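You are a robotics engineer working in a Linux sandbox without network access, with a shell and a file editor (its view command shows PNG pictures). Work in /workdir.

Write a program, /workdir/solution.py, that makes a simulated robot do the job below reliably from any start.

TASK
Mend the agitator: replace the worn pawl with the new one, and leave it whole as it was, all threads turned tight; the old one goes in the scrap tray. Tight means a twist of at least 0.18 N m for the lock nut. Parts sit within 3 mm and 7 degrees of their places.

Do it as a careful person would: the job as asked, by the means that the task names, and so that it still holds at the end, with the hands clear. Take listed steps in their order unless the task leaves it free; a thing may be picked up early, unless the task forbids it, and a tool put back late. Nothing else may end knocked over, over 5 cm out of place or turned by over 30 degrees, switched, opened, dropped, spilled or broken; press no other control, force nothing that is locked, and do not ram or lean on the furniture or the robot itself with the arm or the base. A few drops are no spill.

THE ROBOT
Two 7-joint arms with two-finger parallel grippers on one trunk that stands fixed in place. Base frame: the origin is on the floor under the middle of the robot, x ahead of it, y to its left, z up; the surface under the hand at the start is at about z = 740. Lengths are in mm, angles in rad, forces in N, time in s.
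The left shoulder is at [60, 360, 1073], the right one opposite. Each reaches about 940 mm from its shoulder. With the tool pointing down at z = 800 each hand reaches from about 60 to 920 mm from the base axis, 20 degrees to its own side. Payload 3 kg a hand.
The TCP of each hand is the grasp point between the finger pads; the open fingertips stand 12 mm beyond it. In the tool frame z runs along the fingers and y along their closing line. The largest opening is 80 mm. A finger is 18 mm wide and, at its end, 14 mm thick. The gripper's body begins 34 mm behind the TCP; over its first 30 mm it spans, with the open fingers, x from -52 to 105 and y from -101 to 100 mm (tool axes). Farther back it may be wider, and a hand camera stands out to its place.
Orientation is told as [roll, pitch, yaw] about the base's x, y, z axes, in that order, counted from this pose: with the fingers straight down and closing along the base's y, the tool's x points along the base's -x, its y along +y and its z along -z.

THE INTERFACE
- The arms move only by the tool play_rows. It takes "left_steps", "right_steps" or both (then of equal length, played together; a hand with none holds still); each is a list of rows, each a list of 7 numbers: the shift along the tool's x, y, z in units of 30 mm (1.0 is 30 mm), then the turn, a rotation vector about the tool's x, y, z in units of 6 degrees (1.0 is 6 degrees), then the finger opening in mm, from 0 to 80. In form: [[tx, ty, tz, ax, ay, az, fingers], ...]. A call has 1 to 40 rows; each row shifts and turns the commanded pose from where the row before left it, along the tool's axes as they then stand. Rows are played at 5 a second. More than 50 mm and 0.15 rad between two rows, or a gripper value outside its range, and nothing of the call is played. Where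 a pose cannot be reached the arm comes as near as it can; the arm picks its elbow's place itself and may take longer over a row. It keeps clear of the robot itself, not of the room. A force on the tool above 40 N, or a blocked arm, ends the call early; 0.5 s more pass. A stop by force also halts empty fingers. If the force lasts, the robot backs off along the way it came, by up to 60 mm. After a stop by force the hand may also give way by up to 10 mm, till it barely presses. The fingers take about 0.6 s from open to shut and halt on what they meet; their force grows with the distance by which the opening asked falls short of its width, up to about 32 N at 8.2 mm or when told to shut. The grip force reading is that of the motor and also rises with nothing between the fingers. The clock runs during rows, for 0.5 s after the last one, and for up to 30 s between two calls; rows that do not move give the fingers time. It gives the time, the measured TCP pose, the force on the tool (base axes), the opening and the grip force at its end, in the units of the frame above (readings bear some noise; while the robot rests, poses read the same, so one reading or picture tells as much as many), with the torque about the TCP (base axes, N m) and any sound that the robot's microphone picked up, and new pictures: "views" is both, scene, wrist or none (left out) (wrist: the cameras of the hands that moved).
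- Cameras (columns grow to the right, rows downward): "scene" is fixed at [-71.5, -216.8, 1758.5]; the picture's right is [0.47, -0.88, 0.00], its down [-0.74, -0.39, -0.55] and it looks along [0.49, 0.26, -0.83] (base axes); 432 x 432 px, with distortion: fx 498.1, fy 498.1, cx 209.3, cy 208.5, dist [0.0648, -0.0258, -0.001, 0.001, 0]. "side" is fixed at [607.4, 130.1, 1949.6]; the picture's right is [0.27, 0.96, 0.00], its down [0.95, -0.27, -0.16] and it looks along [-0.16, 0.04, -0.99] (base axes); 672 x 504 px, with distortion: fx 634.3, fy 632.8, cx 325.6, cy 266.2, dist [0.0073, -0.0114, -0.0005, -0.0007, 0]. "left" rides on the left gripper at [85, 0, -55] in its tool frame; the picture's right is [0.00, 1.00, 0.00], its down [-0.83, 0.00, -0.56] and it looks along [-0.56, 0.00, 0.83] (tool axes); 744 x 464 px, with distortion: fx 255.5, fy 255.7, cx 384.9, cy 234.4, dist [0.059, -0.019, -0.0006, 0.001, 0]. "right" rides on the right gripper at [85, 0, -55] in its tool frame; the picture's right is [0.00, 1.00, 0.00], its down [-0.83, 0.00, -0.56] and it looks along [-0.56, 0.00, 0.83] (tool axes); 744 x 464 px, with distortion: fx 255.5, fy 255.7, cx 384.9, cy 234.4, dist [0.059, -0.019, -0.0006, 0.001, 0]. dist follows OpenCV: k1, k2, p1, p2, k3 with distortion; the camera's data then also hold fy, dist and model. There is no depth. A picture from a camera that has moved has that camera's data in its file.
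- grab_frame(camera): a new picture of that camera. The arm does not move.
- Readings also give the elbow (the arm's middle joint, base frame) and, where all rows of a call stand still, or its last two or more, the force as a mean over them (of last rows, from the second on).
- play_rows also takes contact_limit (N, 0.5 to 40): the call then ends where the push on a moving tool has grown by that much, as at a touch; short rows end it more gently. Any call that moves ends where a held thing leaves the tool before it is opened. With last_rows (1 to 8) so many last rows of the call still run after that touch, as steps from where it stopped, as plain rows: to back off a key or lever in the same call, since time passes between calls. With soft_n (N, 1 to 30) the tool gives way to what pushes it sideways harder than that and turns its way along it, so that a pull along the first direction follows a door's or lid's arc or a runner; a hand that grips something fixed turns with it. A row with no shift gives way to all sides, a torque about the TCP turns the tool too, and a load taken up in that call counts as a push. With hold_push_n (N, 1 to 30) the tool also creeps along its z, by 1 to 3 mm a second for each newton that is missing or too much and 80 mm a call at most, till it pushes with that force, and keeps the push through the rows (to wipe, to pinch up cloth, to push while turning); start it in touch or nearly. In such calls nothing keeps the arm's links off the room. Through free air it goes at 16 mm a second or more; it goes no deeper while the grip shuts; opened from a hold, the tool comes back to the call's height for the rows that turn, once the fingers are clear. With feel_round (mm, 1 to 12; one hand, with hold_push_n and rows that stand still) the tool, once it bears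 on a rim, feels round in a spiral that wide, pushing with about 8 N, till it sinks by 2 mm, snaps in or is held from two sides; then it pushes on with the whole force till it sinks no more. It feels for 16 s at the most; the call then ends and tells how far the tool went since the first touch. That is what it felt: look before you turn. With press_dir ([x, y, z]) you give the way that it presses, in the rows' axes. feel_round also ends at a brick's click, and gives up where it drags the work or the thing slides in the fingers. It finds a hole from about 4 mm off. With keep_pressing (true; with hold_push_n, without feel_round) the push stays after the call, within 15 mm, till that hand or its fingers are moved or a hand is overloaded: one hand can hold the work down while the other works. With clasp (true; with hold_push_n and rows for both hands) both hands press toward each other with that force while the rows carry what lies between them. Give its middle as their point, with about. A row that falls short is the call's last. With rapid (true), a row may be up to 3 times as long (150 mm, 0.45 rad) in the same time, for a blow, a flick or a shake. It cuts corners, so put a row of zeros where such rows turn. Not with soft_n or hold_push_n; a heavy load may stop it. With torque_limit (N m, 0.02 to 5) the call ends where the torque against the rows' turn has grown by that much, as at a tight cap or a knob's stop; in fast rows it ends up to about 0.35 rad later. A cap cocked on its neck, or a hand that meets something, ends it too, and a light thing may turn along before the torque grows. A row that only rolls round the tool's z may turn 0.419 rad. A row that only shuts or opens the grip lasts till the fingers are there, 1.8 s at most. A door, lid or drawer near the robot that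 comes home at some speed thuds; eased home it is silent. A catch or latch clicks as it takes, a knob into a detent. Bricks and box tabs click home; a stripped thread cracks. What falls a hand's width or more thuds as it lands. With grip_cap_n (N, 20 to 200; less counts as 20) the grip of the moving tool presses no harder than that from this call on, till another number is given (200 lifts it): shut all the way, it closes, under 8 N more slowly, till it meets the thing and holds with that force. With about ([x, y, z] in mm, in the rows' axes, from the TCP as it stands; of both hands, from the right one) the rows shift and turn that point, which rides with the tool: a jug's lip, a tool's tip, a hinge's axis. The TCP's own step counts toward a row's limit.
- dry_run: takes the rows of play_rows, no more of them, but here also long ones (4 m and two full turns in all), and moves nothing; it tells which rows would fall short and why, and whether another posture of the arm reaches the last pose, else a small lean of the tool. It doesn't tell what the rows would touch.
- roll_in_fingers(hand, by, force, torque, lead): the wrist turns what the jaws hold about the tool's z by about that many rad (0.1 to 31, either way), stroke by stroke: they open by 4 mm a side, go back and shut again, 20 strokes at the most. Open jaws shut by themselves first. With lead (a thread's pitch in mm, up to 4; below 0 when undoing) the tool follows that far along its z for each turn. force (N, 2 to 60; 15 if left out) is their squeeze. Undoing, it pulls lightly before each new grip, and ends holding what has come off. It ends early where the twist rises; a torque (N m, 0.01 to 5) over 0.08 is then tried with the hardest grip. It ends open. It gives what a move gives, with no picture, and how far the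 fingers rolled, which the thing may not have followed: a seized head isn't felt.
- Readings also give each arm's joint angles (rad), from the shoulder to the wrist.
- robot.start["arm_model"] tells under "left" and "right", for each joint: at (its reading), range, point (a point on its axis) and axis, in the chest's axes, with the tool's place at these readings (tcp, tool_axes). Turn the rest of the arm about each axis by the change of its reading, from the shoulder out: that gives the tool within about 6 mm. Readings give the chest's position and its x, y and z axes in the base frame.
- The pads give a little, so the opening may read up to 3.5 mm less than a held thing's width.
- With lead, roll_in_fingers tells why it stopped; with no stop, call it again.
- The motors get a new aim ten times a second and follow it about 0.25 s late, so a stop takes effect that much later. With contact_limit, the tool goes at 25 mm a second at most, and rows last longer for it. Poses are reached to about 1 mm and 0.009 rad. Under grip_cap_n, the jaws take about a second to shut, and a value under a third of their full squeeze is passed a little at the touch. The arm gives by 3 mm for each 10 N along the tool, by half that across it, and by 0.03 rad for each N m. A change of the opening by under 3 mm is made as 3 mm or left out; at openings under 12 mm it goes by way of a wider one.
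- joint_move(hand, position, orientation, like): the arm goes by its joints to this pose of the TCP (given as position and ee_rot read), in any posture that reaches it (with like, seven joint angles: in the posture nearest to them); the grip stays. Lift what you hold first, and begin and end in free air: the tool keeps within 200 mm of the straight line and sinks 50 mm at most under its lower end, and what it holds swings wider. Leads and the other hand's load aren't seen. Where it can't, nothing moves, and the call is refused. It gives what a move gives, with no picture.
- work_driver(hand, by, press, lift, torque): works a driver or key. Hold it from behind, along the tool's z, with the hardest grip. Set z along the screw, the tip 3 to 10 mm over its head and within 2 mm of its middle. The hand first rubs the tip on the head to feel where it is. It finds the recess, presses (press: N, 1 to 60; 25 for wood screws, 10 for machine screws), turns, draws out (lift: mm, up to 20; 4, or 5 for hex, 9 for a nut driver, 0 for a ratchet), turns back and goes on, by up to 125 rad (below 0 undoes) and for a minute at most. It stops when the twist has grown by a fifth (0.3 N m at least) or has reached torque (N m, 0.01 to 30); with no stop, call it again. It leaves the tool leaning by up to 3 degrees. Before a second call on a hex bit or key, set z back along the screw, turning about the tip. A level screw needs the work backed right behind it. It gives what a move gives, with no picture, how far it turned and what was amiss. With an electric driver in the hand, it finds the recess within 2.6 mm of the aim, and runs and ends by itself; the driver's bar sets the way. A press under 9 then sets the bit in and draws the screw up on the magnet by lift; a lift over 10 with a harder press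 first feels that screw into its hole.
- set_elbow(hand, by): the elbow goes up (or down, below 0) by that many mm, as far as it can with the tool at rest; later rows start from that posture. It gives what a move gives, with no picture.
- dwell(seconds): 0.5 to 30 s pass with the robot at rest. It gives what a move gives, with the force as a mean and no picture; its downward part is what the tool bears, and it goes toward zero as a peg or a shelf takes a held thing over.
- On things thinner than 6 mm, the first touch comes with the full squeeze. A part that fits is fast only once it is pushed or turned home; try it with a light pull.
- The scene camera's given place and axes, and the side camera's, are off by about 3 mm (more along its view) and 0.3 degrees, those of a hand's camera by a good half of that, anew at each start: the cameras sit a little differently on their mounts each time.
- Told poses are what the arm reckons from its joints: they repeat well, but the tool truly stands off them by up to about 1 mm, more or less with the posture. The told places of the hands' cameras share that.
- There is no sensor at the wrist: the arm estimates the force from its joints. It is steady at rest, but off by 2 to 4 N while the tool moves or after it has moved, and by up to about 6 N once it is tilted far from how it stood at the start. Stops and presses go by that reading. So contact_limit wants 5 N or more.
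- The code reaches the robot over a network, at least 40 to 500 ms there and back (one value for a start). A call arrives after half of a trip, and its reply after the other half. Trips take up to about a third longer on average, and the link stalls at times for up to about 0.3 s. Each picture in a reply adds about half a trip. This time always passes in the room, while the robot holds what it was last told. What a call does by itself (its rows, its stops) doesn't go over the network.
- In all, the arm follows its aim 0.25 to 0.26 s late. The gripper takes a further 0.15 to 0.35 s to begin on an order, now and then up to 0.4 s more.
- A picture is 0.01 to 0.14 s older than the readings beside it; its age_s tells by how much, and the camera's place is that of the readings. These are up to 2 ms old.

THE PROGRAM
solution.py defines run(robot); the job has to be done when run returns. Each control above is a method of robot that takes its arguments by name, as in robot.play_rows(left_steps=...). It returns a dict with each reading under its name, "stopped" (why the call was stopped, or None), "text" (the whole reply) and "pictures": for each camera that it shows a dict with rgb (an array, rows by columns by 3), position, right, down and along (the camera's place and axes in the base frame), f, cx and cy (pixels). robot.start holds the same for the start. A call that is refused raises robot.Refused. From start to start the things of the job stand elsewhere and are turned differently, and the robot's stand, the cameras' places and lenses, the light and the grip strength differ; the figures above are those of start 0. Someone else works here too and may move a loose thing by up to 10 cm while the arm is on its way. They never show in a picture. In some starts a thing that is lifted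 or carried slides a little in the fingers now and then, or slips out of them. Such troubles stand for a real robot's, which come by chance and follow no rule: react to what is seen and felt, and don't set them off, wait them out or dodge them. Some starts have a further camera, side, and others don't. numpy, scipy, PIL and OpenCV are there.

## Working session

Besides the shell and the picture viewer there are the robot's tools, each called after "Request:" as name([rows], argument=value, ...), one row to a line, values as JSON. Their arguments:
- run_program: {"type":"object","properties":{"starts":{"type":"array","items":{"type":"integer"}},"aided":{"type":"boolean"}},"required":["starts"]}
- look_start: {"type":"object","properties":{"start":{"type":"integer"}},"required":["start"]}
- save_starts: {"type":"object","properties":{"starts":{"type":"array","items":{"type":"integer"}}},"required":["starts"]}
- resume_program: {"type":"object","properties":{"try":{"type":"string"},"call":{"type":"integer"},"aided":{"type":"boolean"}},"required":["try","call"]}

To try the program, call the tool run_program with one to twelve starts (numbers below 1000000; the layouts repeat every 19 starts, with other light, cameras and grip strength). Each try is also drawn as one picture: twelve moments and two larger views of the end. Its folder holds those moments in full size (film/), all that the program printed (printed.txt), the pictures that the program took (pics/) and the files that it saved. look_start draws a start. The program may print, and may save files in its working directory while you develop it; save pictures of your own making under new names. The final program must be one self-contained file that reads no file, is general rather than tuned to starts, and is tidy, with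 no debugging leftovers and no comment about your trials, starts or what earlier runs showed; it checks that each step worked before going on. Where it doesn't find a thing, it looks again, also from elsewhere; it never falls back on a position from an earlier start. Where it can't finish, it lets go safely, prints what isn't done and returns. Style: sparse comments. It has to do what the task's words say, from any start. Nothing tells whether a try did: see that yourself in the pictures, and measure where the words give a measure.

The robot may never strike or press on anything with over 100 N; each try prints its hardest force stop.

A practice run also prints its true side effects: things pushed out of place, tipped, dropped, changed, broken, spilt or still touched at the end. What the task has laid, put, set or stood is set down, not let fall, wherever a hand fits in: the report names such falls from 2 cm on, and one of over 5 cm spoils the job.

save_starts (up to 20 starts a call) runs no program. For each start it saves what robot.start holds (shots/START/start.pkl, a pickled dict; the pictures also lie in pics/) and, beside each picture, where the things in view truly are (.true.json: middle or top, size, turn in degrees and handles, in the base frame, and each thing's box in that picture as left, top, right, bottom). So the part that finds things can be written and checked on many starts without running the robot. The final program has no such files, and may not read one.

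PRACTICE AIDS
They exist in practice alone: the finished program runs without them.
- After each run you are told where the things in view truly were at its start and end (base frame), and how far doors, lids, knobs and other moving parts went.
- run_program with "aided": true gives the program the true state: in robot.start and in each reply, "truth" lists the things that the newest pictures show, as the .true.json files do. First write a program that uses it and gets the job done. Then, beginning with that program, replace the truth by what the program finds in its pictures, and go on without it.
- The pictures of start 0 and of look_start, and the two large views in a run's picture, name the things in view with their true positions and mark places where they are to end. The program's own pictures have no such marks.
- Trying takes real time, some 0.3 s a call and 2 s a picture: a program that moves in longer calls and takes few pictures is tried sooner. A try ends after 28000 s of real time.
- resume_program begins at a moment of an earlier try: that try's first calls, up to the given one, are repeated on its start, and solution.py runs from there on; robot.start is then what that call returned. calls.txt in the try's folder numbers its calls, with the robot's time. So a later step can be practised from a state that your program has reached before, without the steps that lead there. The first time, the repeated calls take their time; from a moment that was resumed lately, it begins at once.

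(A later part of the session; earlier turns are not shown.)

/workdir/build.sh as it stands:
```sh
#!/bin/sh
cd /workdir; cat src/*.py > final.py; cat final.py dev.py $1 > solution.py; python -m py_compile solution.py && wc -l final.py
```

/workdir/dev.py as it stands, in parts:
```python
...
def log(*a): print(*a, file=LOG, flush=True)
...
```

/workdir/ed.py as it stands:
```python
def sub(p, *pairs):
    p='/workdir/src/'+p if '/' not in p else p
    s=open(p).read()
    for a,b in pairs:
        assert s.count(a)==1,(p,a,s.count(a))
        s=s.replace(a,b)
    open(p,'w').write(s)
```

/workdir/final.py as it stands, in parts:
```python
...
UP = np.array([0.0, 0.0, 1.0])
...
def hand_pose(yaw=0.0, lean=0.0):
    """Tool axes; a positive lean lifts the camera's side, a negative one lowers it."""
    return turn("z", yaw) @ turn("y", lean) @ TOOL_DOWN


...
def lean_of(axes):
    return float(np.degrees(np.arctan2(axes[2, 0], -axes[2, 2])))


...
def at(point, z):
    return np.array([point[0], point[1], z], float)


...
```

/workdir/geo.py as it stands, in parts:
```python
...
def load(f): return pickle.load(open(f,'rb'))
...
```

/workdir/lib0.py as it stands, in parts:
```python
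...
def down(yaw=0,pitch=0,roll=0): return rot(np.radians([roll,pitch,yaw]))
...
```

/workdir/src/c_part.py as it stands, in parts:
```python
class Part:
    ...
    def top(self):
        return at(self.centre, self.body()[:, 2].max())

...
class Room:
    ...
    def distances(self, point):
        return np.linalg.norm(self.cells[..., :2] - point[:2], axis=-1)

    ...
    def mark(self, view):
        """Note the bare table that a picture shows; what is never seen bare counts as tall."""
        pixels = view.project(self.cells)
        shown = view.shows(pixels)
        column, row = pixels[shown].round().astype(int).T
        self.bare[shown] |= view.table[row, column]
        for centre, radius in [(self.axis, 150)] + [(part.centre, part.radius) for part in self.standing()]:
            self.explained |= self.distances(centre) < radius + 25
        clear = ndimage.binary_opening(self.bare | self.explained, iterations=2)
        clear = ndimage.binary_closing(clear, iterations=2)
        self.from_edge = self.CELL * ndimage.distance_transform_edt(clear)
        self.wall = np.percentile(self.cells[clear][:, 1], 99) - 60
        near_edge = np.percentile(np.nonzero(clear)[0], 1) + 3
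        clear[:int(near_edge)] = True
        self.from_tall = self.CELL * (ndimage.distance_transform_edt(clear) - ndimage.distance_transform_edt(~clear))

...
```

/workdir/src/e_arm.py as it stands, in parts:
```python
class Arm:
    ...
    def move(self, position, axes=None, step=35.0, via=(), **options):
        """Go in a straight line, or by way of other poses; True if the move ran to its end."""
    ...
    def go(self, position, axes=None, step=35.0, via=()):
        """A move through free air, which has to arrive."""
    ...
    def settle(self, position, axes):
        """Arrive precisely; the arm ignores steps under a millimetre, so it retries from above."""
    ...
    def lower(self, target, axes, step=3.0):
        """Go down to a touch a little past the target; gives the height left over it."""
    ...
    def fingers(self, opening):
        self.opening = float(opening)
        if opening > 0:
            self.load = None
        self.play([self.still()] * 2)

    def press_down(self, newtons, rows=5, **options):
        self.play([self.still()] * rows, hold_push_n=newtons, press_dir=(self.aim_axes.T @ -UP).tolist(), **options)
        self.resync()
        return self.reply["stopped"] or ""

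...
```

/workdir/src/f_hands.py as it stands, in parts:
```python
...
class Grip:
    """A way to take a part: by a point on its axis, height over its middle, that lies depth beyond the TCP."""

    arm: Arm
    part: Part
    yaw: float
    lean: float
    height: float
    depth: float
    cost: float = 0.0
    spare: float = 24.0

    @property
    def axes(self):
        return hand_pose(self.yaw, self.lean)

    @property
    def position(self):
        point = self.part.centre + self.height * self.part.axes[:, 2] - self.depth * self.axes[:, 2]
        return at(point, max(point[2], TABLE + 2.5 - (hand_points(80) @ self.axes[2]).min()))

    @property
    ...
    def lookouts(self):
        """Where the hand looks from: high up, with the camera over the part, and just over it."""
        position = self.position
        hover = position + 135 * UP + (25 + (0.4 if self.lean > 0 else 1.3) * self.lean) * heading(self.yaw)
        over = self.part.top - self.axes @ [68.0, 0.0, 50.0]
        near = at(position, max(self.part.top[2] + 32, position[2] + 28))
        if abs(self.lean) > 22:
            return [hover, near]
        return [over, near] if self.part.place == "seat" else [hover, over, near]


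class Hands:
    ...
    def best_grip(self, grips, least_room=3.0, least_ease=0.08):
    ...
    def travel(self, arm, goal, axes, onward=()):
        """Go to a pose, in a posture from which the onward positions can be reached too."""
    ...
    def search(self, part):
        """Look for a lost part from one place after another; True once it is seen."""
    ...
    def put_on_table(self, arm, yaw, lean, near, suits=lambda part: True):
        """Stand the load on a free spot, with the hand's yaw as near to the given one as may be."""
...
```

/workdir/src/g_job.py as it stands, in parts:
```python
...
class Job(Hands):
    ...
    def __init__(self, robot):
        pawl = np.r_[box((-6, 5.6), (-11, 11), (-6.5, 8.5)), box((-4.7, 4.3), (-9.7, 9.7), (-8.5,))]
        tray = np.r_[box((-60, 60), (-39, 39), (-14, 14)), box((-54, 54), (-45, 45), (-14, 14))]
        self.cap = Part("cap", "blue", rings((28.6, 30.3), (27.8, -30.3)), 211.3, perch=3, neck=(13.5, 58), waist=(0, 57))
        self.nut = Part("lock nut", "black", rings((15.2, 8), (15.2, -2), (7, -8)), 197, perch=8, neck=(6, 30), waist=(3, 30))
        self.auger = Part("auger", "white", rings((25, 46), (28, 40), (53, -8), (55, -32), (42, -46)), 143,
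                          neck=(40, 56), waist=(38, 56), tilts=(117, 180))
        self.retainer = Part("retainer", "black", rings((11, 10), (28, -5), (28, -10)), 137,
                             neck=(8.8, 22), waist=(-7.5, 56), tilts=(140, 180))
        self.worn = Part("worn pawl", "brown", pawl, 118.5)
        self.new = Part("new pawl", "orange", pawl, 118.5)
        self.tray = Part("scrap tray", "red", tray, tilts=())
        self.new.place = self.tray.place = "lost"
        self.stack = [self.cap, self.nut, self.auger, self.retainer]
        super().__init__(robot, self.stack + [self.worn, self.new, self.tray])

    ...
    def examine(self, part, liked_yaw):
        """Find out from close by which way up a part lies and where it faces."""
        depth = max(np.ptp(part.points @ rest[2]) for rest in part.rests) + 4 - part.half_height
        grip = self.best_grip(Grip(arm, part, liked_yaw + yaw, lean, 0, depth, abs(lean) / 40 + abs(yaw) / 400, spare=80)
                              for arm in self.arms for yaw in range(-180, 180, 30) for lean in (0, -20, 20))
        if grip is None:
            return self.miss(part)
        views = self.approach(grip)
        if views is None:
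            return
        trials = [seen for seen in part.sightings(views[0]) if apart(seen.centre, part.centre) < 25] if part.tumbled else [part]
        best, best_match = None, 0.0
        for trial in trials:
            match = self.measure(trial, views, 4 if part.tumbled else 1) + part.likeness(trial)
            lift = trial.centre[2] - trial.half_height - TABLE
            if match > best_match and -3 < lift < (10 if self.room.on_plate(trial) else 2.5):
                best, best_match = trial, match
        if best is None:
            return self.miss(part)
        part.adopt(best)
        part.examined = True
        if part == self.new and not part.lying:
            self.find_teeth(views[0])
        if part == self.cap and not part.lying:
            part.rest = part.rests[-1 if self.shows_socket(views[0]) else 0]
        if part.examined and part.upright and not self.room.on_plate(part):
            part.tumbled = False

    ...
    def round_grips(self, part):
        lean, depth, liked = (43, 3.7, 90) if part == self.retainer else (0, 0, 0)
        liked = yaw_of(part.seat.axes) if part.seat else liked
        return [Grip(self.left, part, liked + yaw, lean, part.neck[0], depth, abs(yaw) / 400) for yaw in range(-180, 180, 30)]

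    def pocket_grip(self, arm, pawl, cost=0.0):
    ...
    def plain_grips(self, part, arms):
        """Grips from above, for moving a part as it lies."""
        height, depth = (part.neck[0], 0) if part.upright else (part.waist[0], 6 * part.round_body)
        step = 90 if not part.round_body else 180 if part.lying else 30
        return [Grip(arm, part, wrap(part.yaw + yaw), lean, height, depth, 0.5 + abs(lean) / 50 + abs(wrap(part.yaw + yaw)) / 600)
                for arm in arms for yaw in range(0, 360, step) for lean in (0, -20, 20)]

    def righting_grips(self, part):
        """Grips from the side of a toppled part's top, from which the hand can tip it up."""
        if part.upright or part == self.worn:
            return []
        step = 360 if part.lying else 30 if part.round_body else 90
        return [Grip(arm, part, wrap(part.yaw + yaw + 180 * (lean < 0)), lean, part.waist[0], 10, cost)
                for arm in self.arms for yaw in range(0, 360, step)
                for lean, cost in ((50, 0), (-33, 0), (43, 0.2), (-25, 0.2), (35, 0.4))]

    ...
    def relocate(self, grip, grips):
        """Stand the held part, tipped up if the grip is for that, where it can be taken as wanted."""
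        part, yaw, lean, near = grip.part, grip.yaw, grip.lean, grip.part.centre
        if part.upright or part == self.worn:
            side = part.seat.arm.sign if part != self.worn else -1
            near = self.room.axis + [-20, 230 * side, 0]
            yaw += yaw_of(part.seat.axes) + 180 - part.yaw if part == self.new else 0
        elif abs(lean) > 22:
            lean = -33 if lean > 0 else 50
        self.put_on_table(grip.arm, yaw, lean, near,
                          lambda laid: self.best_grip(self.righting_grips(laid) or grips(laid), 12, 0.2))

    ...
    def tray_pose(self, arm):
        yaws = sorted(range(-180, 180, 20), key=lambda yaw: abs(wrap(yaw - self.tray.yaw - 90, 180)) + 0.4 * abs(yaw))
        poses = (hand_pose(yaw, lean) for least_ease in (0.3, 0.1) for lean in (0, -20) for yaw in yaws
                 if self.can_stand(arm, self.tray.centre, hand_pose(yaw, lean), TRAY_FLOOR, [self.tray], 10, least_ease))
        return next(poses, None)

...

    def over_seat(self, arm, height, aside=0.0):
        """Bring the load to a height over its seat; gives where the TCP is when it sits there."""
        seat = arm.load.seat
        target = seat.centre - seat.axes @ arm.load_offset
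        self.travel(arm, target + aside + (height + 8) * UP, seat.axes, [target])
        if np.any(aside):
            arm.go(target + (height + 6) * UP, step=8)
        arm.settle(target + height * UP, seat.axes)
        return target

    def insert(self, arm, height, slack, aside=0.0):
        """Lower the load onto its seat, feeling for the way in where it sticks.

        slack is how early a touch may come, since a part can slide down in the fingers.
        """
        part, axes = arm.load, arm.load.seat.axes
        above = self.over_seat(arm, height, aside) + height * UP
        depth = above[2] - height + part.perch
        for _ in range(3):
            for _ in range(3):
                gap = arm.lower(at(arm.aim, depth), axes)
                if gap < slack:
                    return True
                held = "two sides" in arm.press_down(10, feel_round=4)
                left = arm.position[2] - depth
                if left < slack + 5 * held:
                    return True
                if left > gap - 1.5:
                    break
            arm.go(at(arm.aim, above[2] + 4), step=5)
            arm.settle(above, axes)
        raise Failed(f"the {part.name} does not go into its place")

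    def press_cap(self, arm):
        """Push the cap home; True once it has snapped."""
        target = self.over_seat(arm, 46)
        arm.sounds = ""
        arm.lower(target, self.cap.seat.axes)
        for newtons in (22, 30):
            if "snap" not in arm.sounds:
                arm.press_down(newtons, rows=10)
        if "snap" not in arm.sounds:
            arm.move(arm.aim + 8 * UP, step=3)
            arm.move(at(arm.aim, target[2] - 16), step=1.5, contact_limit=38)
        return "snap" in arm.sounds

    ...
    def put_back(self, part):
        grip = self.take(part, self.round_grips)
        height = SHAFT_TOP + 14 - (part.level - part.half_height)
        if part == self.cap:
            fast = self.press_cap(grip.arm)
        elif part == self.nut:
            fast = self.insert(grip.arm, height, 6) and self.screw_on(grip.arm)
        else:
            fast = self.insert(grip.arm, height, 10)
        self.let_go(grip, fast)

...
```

View /workdir/v/a.png

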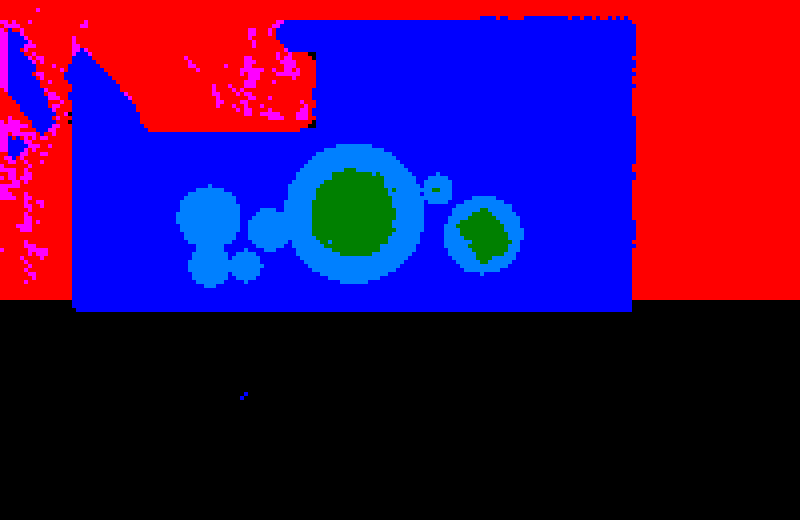

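```bash
cd /workdir && python - <<'EOF'
from ed import sub
sub('c_part.py',
('''        clear = ndimage.binary_closing(clear, iterations=2)
''','''        patches = ndimage.label(ndimage.binary_closing(clear, iterations=2))[0]
        clear = patches == patches.flat[self.distances(self.axis).argmin()]
'''))
sub('f_hands.py',
('''    """A way to take a part: by a point on its axis, height over its middle, that lies depth beyond the TCP."""
''','''    """A way to take a part: by a point on its axis, height over its middle, that lies depth beyond the TCP.

    spare is the opening beyond its width, tip_to the lean in which a toppled part is to be set down.
    """
'''),
('''    spare: float = 24.0
''','''    spare: float = 24.0
    overhead: bool = False
    tip_to: float = None
'''),
('''        over = self.part.top - self.axes @ [68.0, 0.0, 50.0]
        near = at(position, max(self.part.top[2] + 32, position[2] + 28))
        if abs(self.lean) > 22:
            return [hover, near]
''','''        near = at(position, max(self.part.top[2] + 32, position[2] + 28))
        if not self.overhead:
            return [hover, near]
        over = self.part.top - self.axes @ [68.0, 0.0, 50.0]
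        over[2] = max(over[2], near[2])
'''))
sub('g_job.py',
('''        grip = self.best_grip(Grip(arm, part, liked_yaw + yaw, lean, 0, depth, abs(lean) / 40 + abs(yaw) / 400, spare=80)
                              for arm in self.arms for yaw in range(-180, 180, 30) for lean in (0, -20, 20))
''','''        grip = self.best_grip(Grip(arm, part, liked_yaw + yaw, lean, 0, depth, abs(lean) / 40 + abs(yaw) / 400, 80, overhead=True)
                              for arm in self.arms for yaw in range(-180, 180, 20) for lean in (0, -20, 20))
'''),
('''        return [Grip(self.left, part, liked + yaw, lean, part.neck[0], depth, abs(yaw) / 400) for yaw in range(-180, 180, 30)]
''','''        return [Grip(self.left, part, liked + yaw, lean, part.neck[0], depth, abs(yaw) / 400, overhead=not lean)
                for yaw in range(-180, 180, 30)]
'''),
('''for yaw in range(0, 360, step) for lean in (0, -20, 20)]''','''for yaw in range(0, 360, step) for lean in (0, -20, 20, -33, 33)]'''),
('''lean, part.waist[0], 10, cost)
''','''lean, part.waist[0], 10, cost, tip_to=50 if lean < 0 else -33)
'''),
('''        part, yaw, lean, near = grip.part, grip.yaw, grip.lean, grip.part.centre
''','''        part, yaw, near = grip.part, grip.yaw, grip.part.centre
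'''),
('''        elif abs(lean) > 22:
            lean = -33 if lean > 0 else 50
        self.put_on_table(grip.arm, yaw, lean, near,''','''        self.put_on_table(grip.arm, yaw, grip.tip_to or grip.lean, near,'''),
('''        poses = (hand_pose(yaw, lean) for least_ease in (0.3, 0.1) for lean in (0, -20) for yaw in yaws''',
'''        leans = sorted((0, -20, 20), key=lambda lean: abs(lean - lean_of(arm.axes)))
        poses = (hand_pose(yaw, lean) for least_ease in (0.3, 0.1) for lean in leans for yaw in yaws'''),
('211.3, perch=3,','211.3, perch=2,'),
('''        target = self.over_seat(arm, 46)
        arm.sounds = ""
        arm.lower(target, self.cap.seat.axes)
        for newtons in (22, 30):
            if "snap" not in arm.sounds:
                arm.press_down(newtons, rows=10)
        if "snap" not in arm.sounds:
            arm.move(arm.aim + 8 * UP, step=3)
            arm.move(at(arm.aim, target[2] - 16), step=1.5, contact_limit=38)
''','''        touch = arm.position
        for newtons in (22, 30):
            if "snap" not in arm.sounds:
                arm.press_down(newtons, rows=10)
        if "snap" not in arm.sounds:
            arm.move(arm.aim + 8 * UP, step=3)
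            arm.move(at(arm.aim, touch[2] - 16), step=1.5, contact_limit=36)
'''),
('''        if part == self.cap:
            fast = self.press_cap(grip.arm)
''','''        if part == self.cap:
            grip.arm.sounds = ""
            fast = self.insert(grip.arm, height, 2.5) and self.press_cap(grip.arm)
'''),
('''    def over_seat(self, arm, height, aside=0.0):
        """Bring the load to a height over its seat; gives where the TCP is when it sits there."""
        seat = arm.load.seat
        target = seat.centre - seat.axes @ arm.load_offset
        self.travel(arm, target + aside + (height + 8) * UP, seat.axes, [target])
        if np.any(aside):
            arm.go(target + (height + 6) * UP, step=8)
        arm.settle(target + height * UP, seat.axes)
        return target

''',''),
('''        """Lower the load onto its seat, feeling for the way in where it sticks.

        slack is how early a touch may come, since a part can slide down in the fingers.
        """
        part, axes = arm.load, arm.load.seat.axes
        above = self.over_seat(arm, height, aside) + height * UP
        depth = above[2] - height + part.perch
        for _ in range(3):
            for _ in range(3):
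''','''        """Lower the load from a height onto its seat, feeling for the way in where it sticks.

        slack is how early a touch may come, since a part can slide down in the fingers.
        """
        part, axes = arm.load, arm.load.seat.axes
        target = part.seat.centre - axes @ arm.load_offset
        depth = target[2] + part.perch
        self.travel(arm, target + aside + (height + 8) * UP, axes, [target])
        for _ in range(3):
            arm.go(target + (height + 5) * UP, axes, step=8)
            arm.settle(target + height * UP, axes)
            for _ in range(3):
'''),
('''            arm.go(at(arm.aim, above[2] + 4), step=5)
            arm.settle(above, axes)
''','''            arm.go(at(arm.aim, target[2] + height), step=5)
'''),
)
EOF
./build.sh && grep -n "in_tray\|find_teeth\|examine " runs/021*/log.txt | sed 's/  */ /g; s/runs.021_start//; s/log.txt:[0-9]*//' | cut -c1-220; grep -c REFUSED runs/021*/log.txt | tr '\n' ' '; grep -h '^!!' runs/021*/log.txt | sort | uniq -c
```

```text
1537 final.py
0/:* in_tray True pic 22 (0.0cpu)
0/:* lay_in_tray DONE True [] t=371.2 (0.2cpu)
0/:* find_teeth True pic 24 amp [1.1 3.3 3.7 0.1 0.5 0.7] ph [ 23.9 40. 53.9 -28.1 23.3 54.8] new pawl table [ 352.2 -160.1 748.7] yaw -78 tilt 0 ERR [0.2 0.9 0.7] -1 ttilt 0 (0.0cpu)
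0/:* examine True tumbled False pic 25 new pawl table [ 352.2 -160.1 748.7] yaw -78 tilt 0 ERR [0.2 0.9 0.7] -1 ttilt 0 (0.2cpu)
1/:* in_tray True pic 22 (0.0cpu)
1/:* lay_in_tray DONE True [] t=399.2 (0.7cpu)
1/:* find_teeth True pic 24 amp [3.2 3.7 2.3 1.2 1.3 0.7] ph [68.2 83. 95.3 47.6 69. 84.7] new pawl table [565.5 -58.8 748.3] yaw 7 tilt 0 ERR [0.5 0.2 0.3] 0 ttilt 0 (0.0cpu)
1/:* examine True tumbled False pic 25 new pawl table [565.5 -58.8 748.3] yaw 7 tilt 0 ERR [0.5 0.2 0.3] 0 ttilt 0 (0.3cpu)
1/:* examine True tumbled False pic 40 auger table [612.9 546.7 785.9] yaw 330 tilt 0 ERR [ 0.9 -0.3 -0.1] 55 ttilt 0 (0.3cpu)
10/:* in_tray True pic 22 (0.0cpu)
10/:* lay_in_tray DONE True [] t=361.4 (0.7cpu)
10/:* find_teeth True pic 24 amp [0.2 2.7 4.2 0.4 1.3 1.6] ph [30.9 41.8 57.3 48.5 53.3 70.4] new pawl table [ 572.6 -140.3 748.5] yaw -61 tilt 0 ERR [-0.4 0.7 0.5] 0 ttilt 0 (0.0cpu)
10/:* examine True tumbled False pic 25 new pawl table [ 572.6 -140.3 748.5] yaw -61 tilt 0 ERR [-0.4 0.7 0.5] 0 ttilt 0 (0.3cpu)
13/:* in_tray True pic 22 (0.0cpu)
13/:* lay_in_tray DONE True [] t=392.1 (0.2cpu)
13/:* find_teeth True pic 24 amp [0.2 1.5 2. 0.7 1.4 1.6] ph [ 56.7 75.4 111.6 28.8 56.4 84.3] new pawl table [672.6 -67.8 748.8] yaw 157 tilt 0 ERR [0.6 0.2 0.8] 0 ttilt 0 (0.0cpu)
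13/:* examine True tumbled False pic 25 new pawl table [672.6 -67.8 748.8] yaw 157 tilt 0 ERR [0.6 0.2 0.8] 0 ttilt 0 (0.3cpu)
14/:* in_tray True pic 22 (0.0cpu)
14/:* lay_in_tray DONE True [] t=390.8 (0.2cpu)
14/:* find_teeth True pic 24 amp [0. 0.1 1. 2.4 4.4 4.5] ph [124.9 98.7 112.3 65. 88.9 115.4] new pawl table [399.7 109. 748.7] yaw 126 tilt 0 ERR [-0.3 -1. 0.7] -1 ttilt 0 (0.0cpu)
14/:* examine True tumbled False pic 25 new pawl table [399.7 109. 748.7] yaw 126 tilt 0 ERR [-0.3 -1. 0.7] -1 ttilt 0 (0.4cpu)
16/:* in_tray True pic 22 (0.0cpu)
16/:* lay_in_tray DONE True [] t=382.2 (0.2cpu)
16/:* find_teeth True pic 24 amp [0. 0.2 2.3 0.6 2. 2.9] ph [ 0. 21.3 34.7 0.6 19. 41.9] new pawl table [424.2 -4.6 748. ] yaw 131 tilt 0 ERR [ 1.2 0.4 -0. ] -0 ttilt 0 (0.0cpu)
16/:* examine True tumbled False pic 25 new pawl table [424.2 -4.6 748. ] yaw 131 tilt 0 ERR [ 1.2 0.4 -0. ] -0 ttilt 0 (0.7cpu)
18/:* in_tray True pic 22 (0.0cpu)
18/:* lay_in_tray DONE True [] t=370.7 (0.2cpu)
18/:* find_teeth True pic 24 amp [0.1 1.6 3.3 0.7 1.7 2.1] ph [25. 38.7 55.5 16.1 35.8 50.7] new pawl table [ 602.8 -134.5 748.9] yaw -130 tilt 0 ERR [0.8 0.5 0.9] 0 ttilt 0 (0.0cpu)
18/:* examine True tumbled False pic 25 new pawl table [ 602.8 -134.5 748.9] yaw -130 tilt 0 ERR [0.8 0.5 0.9] 0 ttilt 0 (0.3cpu)
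2/:* in_tray True pic 22 (0.0cpu)
2/:* lay_in_tray DONE True [] t=372.5 (0.2cpu)
2/:* find_teeth True pic 24 amp [1.4 4.2 4. 1.2 2. 1.7] ph [53.7 69. 83.1 40. 63.3 88.1] new pawl table [459.7 172.4 748.1] yaw -27 tilt 0 ERR [-0.3 0.4 0.1] -0 ttilt 0 (0.0cpu)
2/:* examine True tumbled False pic 25 new pawl table [459.7 172.4 748.1] yaw -27 tilt 0 ERR [-0.3 0.4 0.1] -0 ttilt 0 (0.3cpu)
3/:* in_tray True pic 22 (0.0cpu)
3/:* lay_in_tray DONE True [] t=381.5 (0.2cpu)
3/:* find_teeth True pic 24 amp [0. 0. 0.9 0.4 1.4 2. ] ph [ 0. 54.3 50. 4.9 30.4 56.5] new pawl table [575.6 0.3 748.6] yaw 111 tilt 0 ERR [ 0.6 -0.7 0.6] -1 ttilt 0 (0.0cpu)
3/:* examine True tumbled False pic 25 new pawl table [575.6 0.3 748.6] yaw 111 tilt 0 ERR [ 0.6 -0.7 0.6] -1 ttilt 0 (0.6cpu)
3/:* examine True tumbled False pic 44 auger table [508.7 625.6 785.7] yaw 320 tilt 0 ERR [-0.3 0.6 -0.3] 50 ttilt 0 (0.3cpu)
7/:* in_tray True pic 22 (0.0cpu)
7/:* lay_in_tray DONE True [] t=375.5 (0.2cpu)
7/:* find_teeth True pic 24 amp [1.7 3.7 3.5 0.7 1.6 1.7] ph [53.1 65.1 78.2 53. 64.6 84.1] new pawl table [593. -22.5 748.3] yaw -7 tilt 0 ERR [-0. -0.5 0.3] -0 ttilt 0 (0.0cpu)
7/:* examine True tumbled False pic 25 new pawl table [593. -22.5 748.3] yaw -7 tilt 0 ERR [-0. -0.5 0.3] -0 ttilt 0 (0.2cpu)
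7/:* examine True tumbled True pic 36 new pawl table [452.2 408.8 746. ] yaw 199 tilt 90 ERR [ 0.2 -0.2 -0. ] -0 ttilt 90 (0.6cpu)
7/:* find_teeth True pic 41 amp [1.2 1.9 1.7 1.4 1.6 1.1] ph [51.1 69.8 84.6 42.6 57.8 59.3] new pawl table [541.1 -1.2 748.7] yaw 169 tilt 0 ERR [ 0.1 -0.2 0.7] 0 ttilt 0 (0.0cpu)
7/:* examine True tumbled False pic 42 new pawl table [541.1 -1.2 748.7] yaw 169 tilt 0 ERR [ 0.1 -0.2 0.7] 0 ttilt 0 (0.4cpu)
8/:* in_tray True pic 22 (0.0cpu)
8/:* lay_in_tray DONE True [] t=417.1 (0.6cpu)
8/:* examine False tumbled True pic 22 new pawl lost [820.9 -1. 748.5] yaw 210 tilt 0 ERR [ 0.9 -3. 0.5] -2 ttilt 0 (1.6cpu)
8/:* find_teeth True pic 27 amp [0. 0.5 2.5 2.1 3.7 3.4] ph [ 0. 52.6 76. 38. 62.3 84.5] new pawl table [820.6 1.1 749.4] yaw -148 tilt 0 ERR [ 0.6 -0.9 1.4] 0 ttilt 0 (0.0cpu)
8/:* examine True tumbled False pic 28 new pawl table [820.6 1.1 749.4] yaw -148 tilt 0 ERR [ 0.6 -0.9 1.4] 0 ttilt 0 (2.6cpu)
9/:* in_tray True pic 22 (0.0cpu)
9/:* lay_in_tray DONE True [] t=431.7 (0.2cpu)
9/:* find_teeth True pic 24 amp [0. 0.8 2.4 0.5 1.5 2. ] ph [92.1 80.9 97. 46.9 63.6 80.8] new pawl table [525.9 -63.9 748.2] yaw 103 tilt 0 ERR [0.9 0.1 0.2] -1 ttilt 0 (0.0cpu)
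9/:* examine True tumbled False pic 25 new pawl table [525.9 -63.9 748.2] yaw 103 tilt 0 ERR [0.9 0.1 0.2] -1 ttilt 0 (0.3cpu)
runs/021_start0/log.txt:0 runs/021_start1/log.txt:0 runs/021_start10/log.txt:0 runs/021_start13/log.txt:0 runs/021_start14/log.txt:0 runs/021_start16/log.txt:0 runs/021_start18/log.txt:0 runs/021_start2/log.txt:0 runs/021_start3/log.txt:0 runs/021_start7/log.txt:0 runs/021_start8/log.txt:0 runs/021_start9/log.txt:0       1 !! fit_new Dropped the new pawl slipped out of the fingers
      1 !! fit_new Failed the new pawl could not be gripped
      2 !! insert Dropped the auger slipped out of the fingers
      1 !! insert Dropped the new pawl slipped out of the fingers
      1 !! inspect Unreachable the left hand could not get to [616. -25. 897.]
      2 !! put_back Dropped the auger slipped out of the fingers
      3 !! put_back Misplaced the cap does not sit fast in its place
      2 !! travel Dropped the auger slipped out of the fingers
      1 !! travel Dropped the new pawl slipped out of the fingers
      1 !! travel Unreachable the left hand could not get to [616. -25. 897.]
      1 !! travel Unreachable the left hand could not get to [820. 110. 990.]
```

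```bash
cd /workdir && echo "PLAN={'new pawl':3,'cap':2,'lock nut':2}; SEED=1" > plan.py && ./build.sh "toss.py plan.py" && cat > tossum.py <<'EOF'
import glob,re,sys
for f in sorted(sum([glob.glob(f'runs/{r}*/log.txt') for r in sys.argv[1:]],[])):
    out=[]
    for l in open(f):
        if l.startswith('TOSS'): out.append('\n   '+l.split(' h=')[0][5:]+':')
        m=re.match(r'\* examine (\w+) tumbled (\w+) pic (\d+) (.*?) (table|lost|seat) .* tilt (\d+)(?: ERR \[(.*?)\] (\S+) ttilt (\d+))?',l)
        if m and out:
            if m[5]=='lost': out.append(f'MISS@{m[3]}(t{m[9]})')
            elif m[1]=='False': out.append(f'?@{m[3]}')
            else:
                ok=abs(int(m[6])-int(m[9]))<20
                out.append(f'{m[6]}' if ok else f'WRONG{m[6]}/{m[9]}@{m[3]}')
        if l.startswith('* close_on False'): out.append('nogrip')
        if l.startswith('* relocate'): out.append('>')
        if l.startswith('* search DONE False'): out.append('notfound')
        if l.startswith('!! travel Unreach'): out.append('U')
        if 'left the tool' in l and l.startswith('  #'): out.append('slip')
        if 'passed its limit' in l or 'blocked' in l: out.append('FORCE')
        if l.startswith('TAKEN') and out: out.append('OK' if 'ttilt 0 ' in l and ('pawl' not in l or re.search(r'yawerr -?\d ',l)) else 'BAD '+l.strip())
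        if l.startswith(('GAVEUP','Traceback')): out.append(l.strip()[:150])
    print(f[5:-8],' '.join(out).replace('\n  ',' |'))
EOF
```

```text
1537 final.py
```

Request:
run_program(starts=[24,25,26,27,28,29,30,31,32,33,34,35], aided=true)

```text
start 24: the program ran to its end; ended at 1261 s after 703 calls; force stops 0; side effects: none; picture: runs/022_start24/film.png
truly, at the start (base frame, mm): new pawl middle [448.0, -94.0, 748.0], turned -163.0 degrees; agitator auger middle [610.0, 210.0, 883.0], turned -90.0 degrees; softener cap middle [610.0, 210.0, 952.0], turned -90.0 degrees; scrap tray top [632.0, -97.0, 744.0], turned 65.0 degrees; agitator base middle [610.0, 210.0, 847.0], turned -90.0 degrees; scrap tray middle [632.0, -97.0, 754.0], turned 65.0 degrees
truly, at the end (base frame, mm):

start 25: the program ran to its end; ended at 2605 s after 1382 calls; force stops 0; side effects: ag nut on the floor; picture: runs/022_start25/film.png
truly, at the start (base frame, mm): new pawl middle [580.0, 107.0, 748.0], turned -48.0 degrees; agitator auger middle [610.0, 260.0, 883.0], turned -90.0 degrees; softener cap middle [610.0, 260.0, 952.0], turned -90.0 degrees; scrap tray top [590.0, -94.0, 744.0], turned -2.0 degrees
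truly, at the end (base frame, mm): new pawl middle [570.0, 570.0, 748.0], turned 153.0 degrees; agitator auger middle [628.0, 238.0, 883.0], turned -93.0 degrees; lock nut middle [306.0, 816.0, 8.0], turned 82.0 degrees; softener cap middle [509.0, 687.0, 770.0], turned -19.0 degrees; scrap tray top [590.0, -94.0, 744.0], turned -2.0 degrees
Trying again: the new pawl slipped out of the fingers.
Trying again: the cap slipped out of the fingers.
Trying again: the cap slipped out of the fingers.
Trying again: the cap slipped out of the fingers.

start 26: the program ran to its end; ended at 132 s after 91 calls; force stops 0; side effects: none; picture: runs/022_start26/film.png
truly, at the start (base frame, mm): new pawl middle [593.0, -22.0, 748.0], turned -7.0 degrees; agitator auger middle [660.0, 310.0, 883.0], turned -90.0 degrees; softener cap middle [660.0, 310.0, 952.0], turned -90.0 degrees; scrap tray top [727.0, 94.0, 744.0], turned -60.0 degrees; scrap tray middle [727.0, 94.0, 754.0], turned -60.0 degrees
truly, at the end (base frame, mm): new pawl middle [877.0, 515.0, 746.0], turned 159.0 degrees; agitator auger middle [660.0, 310.0, 883.0], turned -90.0 degrees; softener cap middle [660.0, 310.0, 952.0], turned -90.0 degrees; scrap tray top [727.0, 94.0, 744.0], turned -60.0 degrees; agitator base middle [660.0, 310.0, 847.0], turned -90.0 degrees; leaflet middle [974.0, 678.0, 873.0], turned -80.0 degrees
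CRASH o {np.round(position)}")
<run_path>.Unreachable: the left hand could not get to [ 648.  590. 1078.]

start 27: the program ran to its end; ended at 1433 s after 876 calls; force stops 1, the hardest at 40 N; side effects: none; picture: runs/022_start27/film.png
truly, at the start (base frame, mm): new pawl middle [820.0, 2.0, 748.0], turned -148.0 degrees; agitator auger middle [760.0, 210.0, 883.0], turned -90.0 degrees; softener cap middle [760.0, 210.0, 952.0], turned -90.0 degrees; scrap tray top [706.0, -110.0, 744.0], turned -147.0 degrees; scrap tray middle [706.0, -110.0, 754.0], turned -147.0 degrees
truly, at the end (base frame, mm): new pawl middle [857.0, 769.0, 749.0], turned 11.0 degrees; agitator auger middle [760.0, 210.0, 883.0], turned -90.0 degrees; lock nut middle [784.0, 338.0, 749.0], turned -109.0 degrees; softener cap middle [714.0, 578.0, 769.0], turned 138.0 degrees; scrap tray top [706.0, -110.0, 744.0], turned -147.0 degrees
Trying again: the cap slipped out of the fingers.
Trying again: the lock nut slipped out of the fingers.
CRASH se Failed(f"the {part.name} could not be found")
<run_path>.Failed: the lock nut could not be found

start 28: the program ran to its end; ended at 1561 s after 976 calls; force stops 1, the hardest at 40 N; side effects: none; picture: runs/022_start28/film.png
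truly, at the start (base frame, mm): new pawl middle [525.0, -64.0, 748.0], turned 104.0 degrees; agitator auger middle [610.0, 160.0, 883.0], turned -90.0 degrees; softener cap middle [610.0, 160.0, 952.0], turned -90.0 degrees; scrap tray top [684.0, -19.0, 744.0], turned -180.0 degrees; agitator base middle [610.0, 160.0, 847.0], turned -90.0 degrees
truly, at the end (base frame, mm): new pawl middle [722.0, 433.0, 749.0], turned 113.0 degrees; agitator auger middle [610.0, 160.0, 883.0], turned -90.0 degrees; lock nut middle [690.0, 420.0, 748.0], turned -134.0 degrees; softener cap middle [560.0, 458.0, 768.0], turned -39.0 degrees; scrap tray top [684.0, -19.0, 744.0], turned -180.0 degrees; leaflet middle [830.0, 579.0, 873.0], turned -78.0 degrees; agitator base middle [610.0, 160.0, 847.0], turned -90.0 degrees; scrap tray middle [684.0, -19.0, 754.0], turned -180.0 degrees

start 29: the program ran to its end; ended at 1869 s after 1108 calls; force stops 0; side effects: none; picture: runs/022_start29/film.png
truly, at the start (base frame, mm): new pawl middle [573.0, -141.0, 748.0], turned -61.0 degrees; agitator auger middle [760.0, 110.0, 883.0], turned -90.0 degrees; softener cap middle [760.0, 110.0, 952.0], turned -90.0 degrees; scrap tray top [823.0, -106.0, 744.0], turned 166.0 degrees
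truly, at the end (base frame, mm):

start 30: the program ran to its end; ended at 1674 s after 1118 calls; force stops 1, the hardest at 46 N; side effects: none; picture: runs/022_start30/film.png
truly, at the start (base frame, mm): new pawl middle [461.0, -107.0, 748.0], turned -176.0 degrees; agitator auger middle [610.0, 210.0, 883.0], turned -90.0 degrees; softener cap middle [610.0, 210.0, 952.0], turned -90.0 degrees; scrap tray top [725.0, -8.0, 744.0], turned -167.0 degrees; scrap tray middle [725.0, -8.0, 754.0], turned -167.0 degrees
truly, at the end (base frame, mm):

start 31: the program ran to its end; ended at 1520 s after 892 calls; force stops 2, the hardest at 45 N; side effects: none; picture: runs/022_start31/film.png
truly, at the start (base frame, mm): new pawl middle [400.0, 72.0, 748.0], turned -169.0 degrees; agitator auger middle [560.0, 110.0, 883.0], turned -90.0 degrees; softener cap middle [560.0, 110.0, 952.0], turned -90.0 degrees; scrap tray top [561.0, -195.0, 744.0], turned -99.0 degrees; scrap tray middle [561.0, -195.0, 754.0], turned -99.0 degrees
truly, at the end (base frame, mm): new pawl middle [465.0, 182.0, 754.0], turned 122.0 degrees; agitator auger middle [561.0, 110.0, 883.0], turned -91.0 degrees; lock nut middle [539.0, 359.0, 748.0], turned 128.0 degrees; softener cap middle [571.0, 481.0, 770.0], turned -69.0 degrees; scrap tray top [561.0, -195.0, 744.0], turned -99.0 degrees; agitator base middle [560.0, 110.0, 847.0], turned -90.0 degrees; leaflet middle [869.0, 533.0, 873.0], turned -94.0 degrees

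start 32: the program ran to its end; ended at 1383 s after 837 calls; force stops 1, the hardest at 45 N; side effects: ag pawl on the floor; picture: runs/022_start32/film.png
truly, at the start (base frame, mm): new pawl middle [672.0, -68.0, 748.0], turned 157.0 degrees; agitator auger middle [660.0, 260.0, 883.0], turned -90.0 degrees; softener cap middle [660.0, 260.0, 952.0], turned -90.0 degrees; scrap tray top [609.0, 76.0, 744.0], turned -169.0 degrees
truly, at the end (base frame, mm): new pawl middle [-175.0, 294.0, 6.0], turned 86.0 degrees; agitator auger middle [660.0, 259.0, 883.0], turned -91.0 degrees; lock nut middle [872.0, 442.0, 754.0], turned -17.0 degrees; softener cap middle [629.0, 539.0, 770.0], turned -157.0 degrees; scrap tray top [609.0, 76.0, 744.0], turned -169.0 degrees

start 33: the program ran to its end; ended at 1194 s after 654 calls; force stops 1, the hardest at 44 N; side effects: none; picture: runs/022_start33/film.png
truly, at the start (base frame, mm): new pawl middle [400.0, 110.0, 748.0], turned 127.0 degrees; agitator auger middle [560.0, 110.0, 883.0], turned -90.0 degrees; softener cap middle [560.0, 110.0, 952.0], turned -90.0 degrees; scrap tray top [493.0, -198.0, 744.0], turned -52.0 degrees
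truly, at the end (base frame, mm): new pawl middle [724.0, 425.0, 751.0], turned -73.0 degrees; agitator auger middle [560.0, 110.0, 883.0], turned -91.0 degrees; lock nut middle [511.0, 540.0, 748.0], turned 81.0 degrees; softener cap middle [541.0, 420.0, 770.0], turned 59.0 degrees; scrap tray top [493.0, -198.0, 744.0], turned -52.0 degrees; leaflet middle [851.0, 367.0, 873.0], turned -97.0 degrees; agitator base middle [560.0, 110.0, 847.0], turned -90.0 degrees

start 34: the program ran to its end; ended at 1833 s after 1131 calls; force stops 0; side effects: none; picture: runs/022_start34/film.png
truly, at the start (base frame, mm): new pawl middle [580.0, -94.0, 748.0], turned -115.0 degrees; agitator auger middle [660.0, 210.0, 883.0], turned -90.0 degrees; softener cap middle [660.0, 210.0, 952.0], turned -90.0 degrees; scrap tray top [678.0, -56.0, 744.0], turned -81.0 degrees; agitator base middle [660.0, 210.0, 847.0], turned -90.0 degrees; scrap tray middle [678.0, -56.0, 754.0], turned -81.0 degrees
truly, at the end (base frame, mm): new pawl middle [630.0, 510.0, 748.0], turned 48.0 degrees; agitator auger middle [664.0, 210.0, 883.0], turned -91.0 degrees; lock nut middle [540.0, 480.0, 748.0], turned -94.0 degrees; softener cap middle [690.0, 660.0, 770.0], turned 85.0 degrees; scrap tray top [678.0, -56.0, 744.0], turned -81.0 degrees; agitator base middle [664.0, 210.0, 847.0], turned -91.0 degrees; leaflet middle [960.0, 542.0, 873.0], turned -86.0 degrees
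Trying again: the new pawl slipped out of the fingers.
Trying again: the new pawl slipped out of the fingers.

start 35: the program ran to its end; ended at 1605 s after 914 calls; force stops 2, the hardest at 44 N; side effects: none; picture: runs/022_start35/film.png
truly, at the start (base frame, mm): new pawl middle [423.0, -5.0, 748.0], turned 131.0 degrees; agitator auger middle [510.0, 160.0, 883.0], turned -90.0 degrees; softener cap middle [510.0, 160.0, 952.0], turned -90.0 degrees; scrap tray top [479.0, -151.0, 744.0], turned -11.0 degrees; agitator base middle [510.0, 160.0, 847.0], turned -90.0 degrees; scrap tray middle [479.0, -151.0, 754.0], turned -11.0 degrees
truly, at the end (base frame, mm): new pawl middle [399.0, 221.0, 754.0], turned 1.0 degrees; agitator auger middle [510.0, 160.0, 883.0], turned -91.0 degrees; lock nut middle [539.0, 419.0, 748.0], turned -49.0 degrees; softener cap middle [462.0, 507.0, 769.0], turned 3.0 degrees; scrap tray top [479.0, -151.0, 744.0], turned -11.0 degrees; agitator base middle [510.0, 160.0, 847.0], turned -90.0 degrees; leaflet middle [802.0, 604.0, 873.0], turned -98.0 degrees
```

```bash
cd /workdir; python tossum.py 022
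```

```text
022_start24  | new pawl: 90 > 90 > WRONG0/180@26 BAD TAKEN new pawl ttilt 180 yawerr -0 t=182  | new pawl: 90 > 0 OK  | new pawl: 90 > WRONG90/0@50 > 90 > 0 OK OK  | cap: 90 GAVEUP cap: the cap could not be gripped truth [138.1 360.8  29. ] ttilt 90 t=569 OK  | lock nut: 90 > 0 OK  | lock nut: WRONG180/0@98 WRONG180/0@104 notfound MISS@121(t0) FORCE MISS@131(t0) MISS@137(t0) notfound GAVEUP lock nut: the lock nut could not be found truth [-96.8 247.1   8. ] ttilt 0 t=1258
022_start25 slip 90 > 0 OK  | new pawl: WRONG180/0@26 > 90 > 0 > OK  | new pawl: 90 FORCE U FORCE U FORCE U FORCE U > 0 OK  | new pawl: 0 > OK OK  | cap: 90 > WRONG180/0@81 > ?@85 90 slip 90 > 180 > 90 > 0 OK  | cap: 180 > 90 slip 90 > WRONG180/0@137 slip WRONG180/0@143 > 90 > 180 > 90 > WRONG180/0@167 > 90 > 180 > 90 > WRONG180/0@191 > 90 > 180 > 90 > WRONG180/0@215 > 90 > 180 > 90 > GAVEUP cap: the cap could not be gripped truth [-119.1  448.9   74. ] ttilt 7 t=2153 OK  | lock nut: notfound notfound GAVEUP lock nut: the lock nut could not be found truth [-322.4  578.  -732. ] ttilt 0 t=2601
022_start26 U > OK  | new pawl: U U U U U U U U GAVEUP new pawl: the left hand could not get to [ 649.  591. 1078.] truth [-31.  229.6   8. ] ttilt 0 t=127 Traceback (most recent call last): Traceback (most recent call last):
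022_start27 > > OK  | new pawl: MISS@17(t180) MISS@18(t180) notfound FORCE GAVEUP new pawl: the new pawl could not be gripped truth [ 97.3 559.    9. ] ttilt 180 t=205 OK  | cap: 180 slip 90 > 180 > 90 > WRONG180/0@57 > 90 > 180 > 90 > WRONG180/0@81 > ?@85 90 > 180 > 90 > WRONG180/0@106 > 90 > 180 > 90 > ?@129 WRONG180/0@132 > GAVEUP cap: the cap could not be gripped truth [-38.6 360.9  72. ] ttilt 83 t=1042 slip MISS@143(t9) MISS@144(t9) MISS@149(t9) MISS@156(t9) notfound notfound Traceback (most recent call last):
022_start28  | new pawl: 90 > 0 OK  | new pawl: MISS@23(t180) MISS@24(t180) notfound FORCE GAVEUP new pawl: the new pawl could not be gripped truth [112.  272.7   9. ] ttilt 180 t=246 OK  | cap: 90 > 180 > 90 > WRONG180/0@62 > 90 > 180 > 90 > WRONG180/0@86 > ?@90 90 > 180 > 90 > WRONG180/0@111 > 90 > 180 > 90 > WRONG180/0@135 > GAVEUP cap: the cap could not be gripped truth [-39.9 289.1  74. ] ttilt 83 t=1013 OK  | lock nut: WRONG180/0@148 > 90 > 0 OK  | lock nut: 180 > 90 > 0 OK
022_start29 > OK  | new pawl: ?@17 90 > 0 > OK  | new pawl: 90 > 0 OK  | new pawl: 90 > 180 > 90 > 0 OK OK  | cap: 90 > WRONG180/0@84 > 90 > 180 > 90 > WRONG180/0@108 > 90 > 180 > 90 > WRONG180/0@132 > ?@136 90 U > 90 > 180 > 90 > WRONG180/0@163 > GAVEUP cap: the cap could not be gripped truth [-42. 434.  71.] ttilt 84 t=1279 OK  | lock nut: 180 > 90 > 90 > 0 OK  | lock nut: MISS@198(t0) MISS@200(t0) notfound notfound GAVEUP lock nut: the lock nut could not be found truth [-128.1  191.     8. ] ttilt 0 t=1866
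022_start30  | new pawl: 90 > 90 FORCE > 90 FORCE > 90 > ?@40 0 OK  | new pawl: 90 > 0 OK  | new pawl: MISS@58(t90) MISS@59(t90) notfound FORCE GAVEUP new pawl: the new pawl could not be gripped truth [ 95.9 280.2   6. ] ttilt 90 t=425 OK  | cap: 180 > 90 > WRONG180/0@91 > ?@95 90 > 180 > 90 > WRONG180/0@116 > 90 > 180 > 90 > WRONG180/0@140 > 90 > 180 > 90 > WRONG180/0@164 > 90 > GAVEUP cap: the cap could not be gripped truth [-10.1 392.2  73. ] ttilt 173 t=1158 OK  | lock nut: WRONG180/0@183 > WRONG90/0@189 > 0 OK  | lock nut: MISS@199(t0) MISS@200(t0) notfound notfound GAVEUP lock nut: the lock nut could not be found truth [ -0.2  -0.  197. ] ttilt 0 t=1672
022_start31 > OK  | new pawl: notfound FORCE GAVEUP new pawl: the new pawl could not be gripped truth [-68.  100.4  14. ] ttilt 90 t=188 OK  | cap: WRONG180/0@38 > 90 > 90 > WRONG180/0@58 > 90 > WRONG180/0@70 > 90 > 180 > 90 > WRONG180/0@94 > 90 > 180 > 90 > WRONG180/0@118 > 90 > GAVEUP cap: the cap could not be gripped truth [ 10.8 369.7  76. ] ttilt 165 t=961 OK  | lock nut: WRONG180/0@137 > FORCE 90 > 0 OK  | lock nut: 180 > 90 > 0 OK
022_start32  | new pawl: notfound FORCE GAVEUP new pawl: the new pawl could not be gripped truth [-834.9   34.3 -734. ] ttilt 90 t=129 OK  | cap: WRONG180/0@29 > 90 > 180 > 90 > WRONG180/0@53 > 90 > ?@64 180 > 90 U > 90 > WRONG180/0@85 > 90 > 180 > 90 > WRONG180/0@109 > 90 > GAVEUP cap: the cap could not be gripped truth [-29.9 282.5  72. ] ttilt 173 t=852 OK  | lock nut: 0 > OK  | lock nut: FORCE MISS@139(t90) MISS@143(t90) MISS@151(t90) MISS@154(t90) notfound MISS@169(t90) MISS@170(t90) notfound GAVEUP lock nut: the lock nut could not be found truth [212.3 182.3  14. ] ttilt 90 t=1380
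022_start33 > OK  | new pawl: 90 > 90 > 0 > OK  | new pawl: MISS@35(t90) MISS@36(t90) notfound FORCE GAVEUP new pawl: the new pawl could not be gripped truth [164.2 314.8  11. ] ttilt 90 t=384 OK  | cap: 90 > ?@60 MISS@63(t0) WRONG180/0@67 > 90 > 180 > 90 > 0 OK  | cap: 0 OK OK  | lock nut: 0 OK  | lock nut: 90 > 0 OK
022_start34 > OK FORCE U  | new pawl: 90 slip 90 > 180 > 90 > 0 OK FORCE U  | new pawl: 90 slip 180 > 90 > ?@66 0 > OK  | new pawl: 90 > 90 U > 0 OK OK  | cap: 180 > 90 > WRONG180/0@115 > 90 > 180 > 90 > WRONG180/0@139 > 90 > 180 > 90 > WRONG180/0@163 > 90 > 180 > 90 > WRONG180/0@187 > 90 > GAVEUP cap: the cap could not be gripped truth [ 25.7 449.6  72. ] ttilt 173 t=1499 OK  | lock nut: 0 OK  | lock nut: 0 OK
022_start35 > OK  | new pawl: MISS@15(t90) MISS@16(t90) notfound FORCE GAVEUP new pawl: the new pawl could not be gripped truth [-111.1   60.6   14. ] ttilt 90 t=230 OK  | cap: 90 > 180 > 90 > WRONG180/0@54 > 90 > 180 > 90 > WRONG180/0@78 > 90 > 180 > 90 > WRONG180/0@102 > 90 > 180 > 90 > WRONG180/0@126 > GAVEUP cap: the cap could not be gripped truth [-59.  347.5  72. ] ttilt 83 t=1096 OK  | lock nut: 180 FORCE 180 > 90 > 0 OK  | lock nut: 0 OK
```

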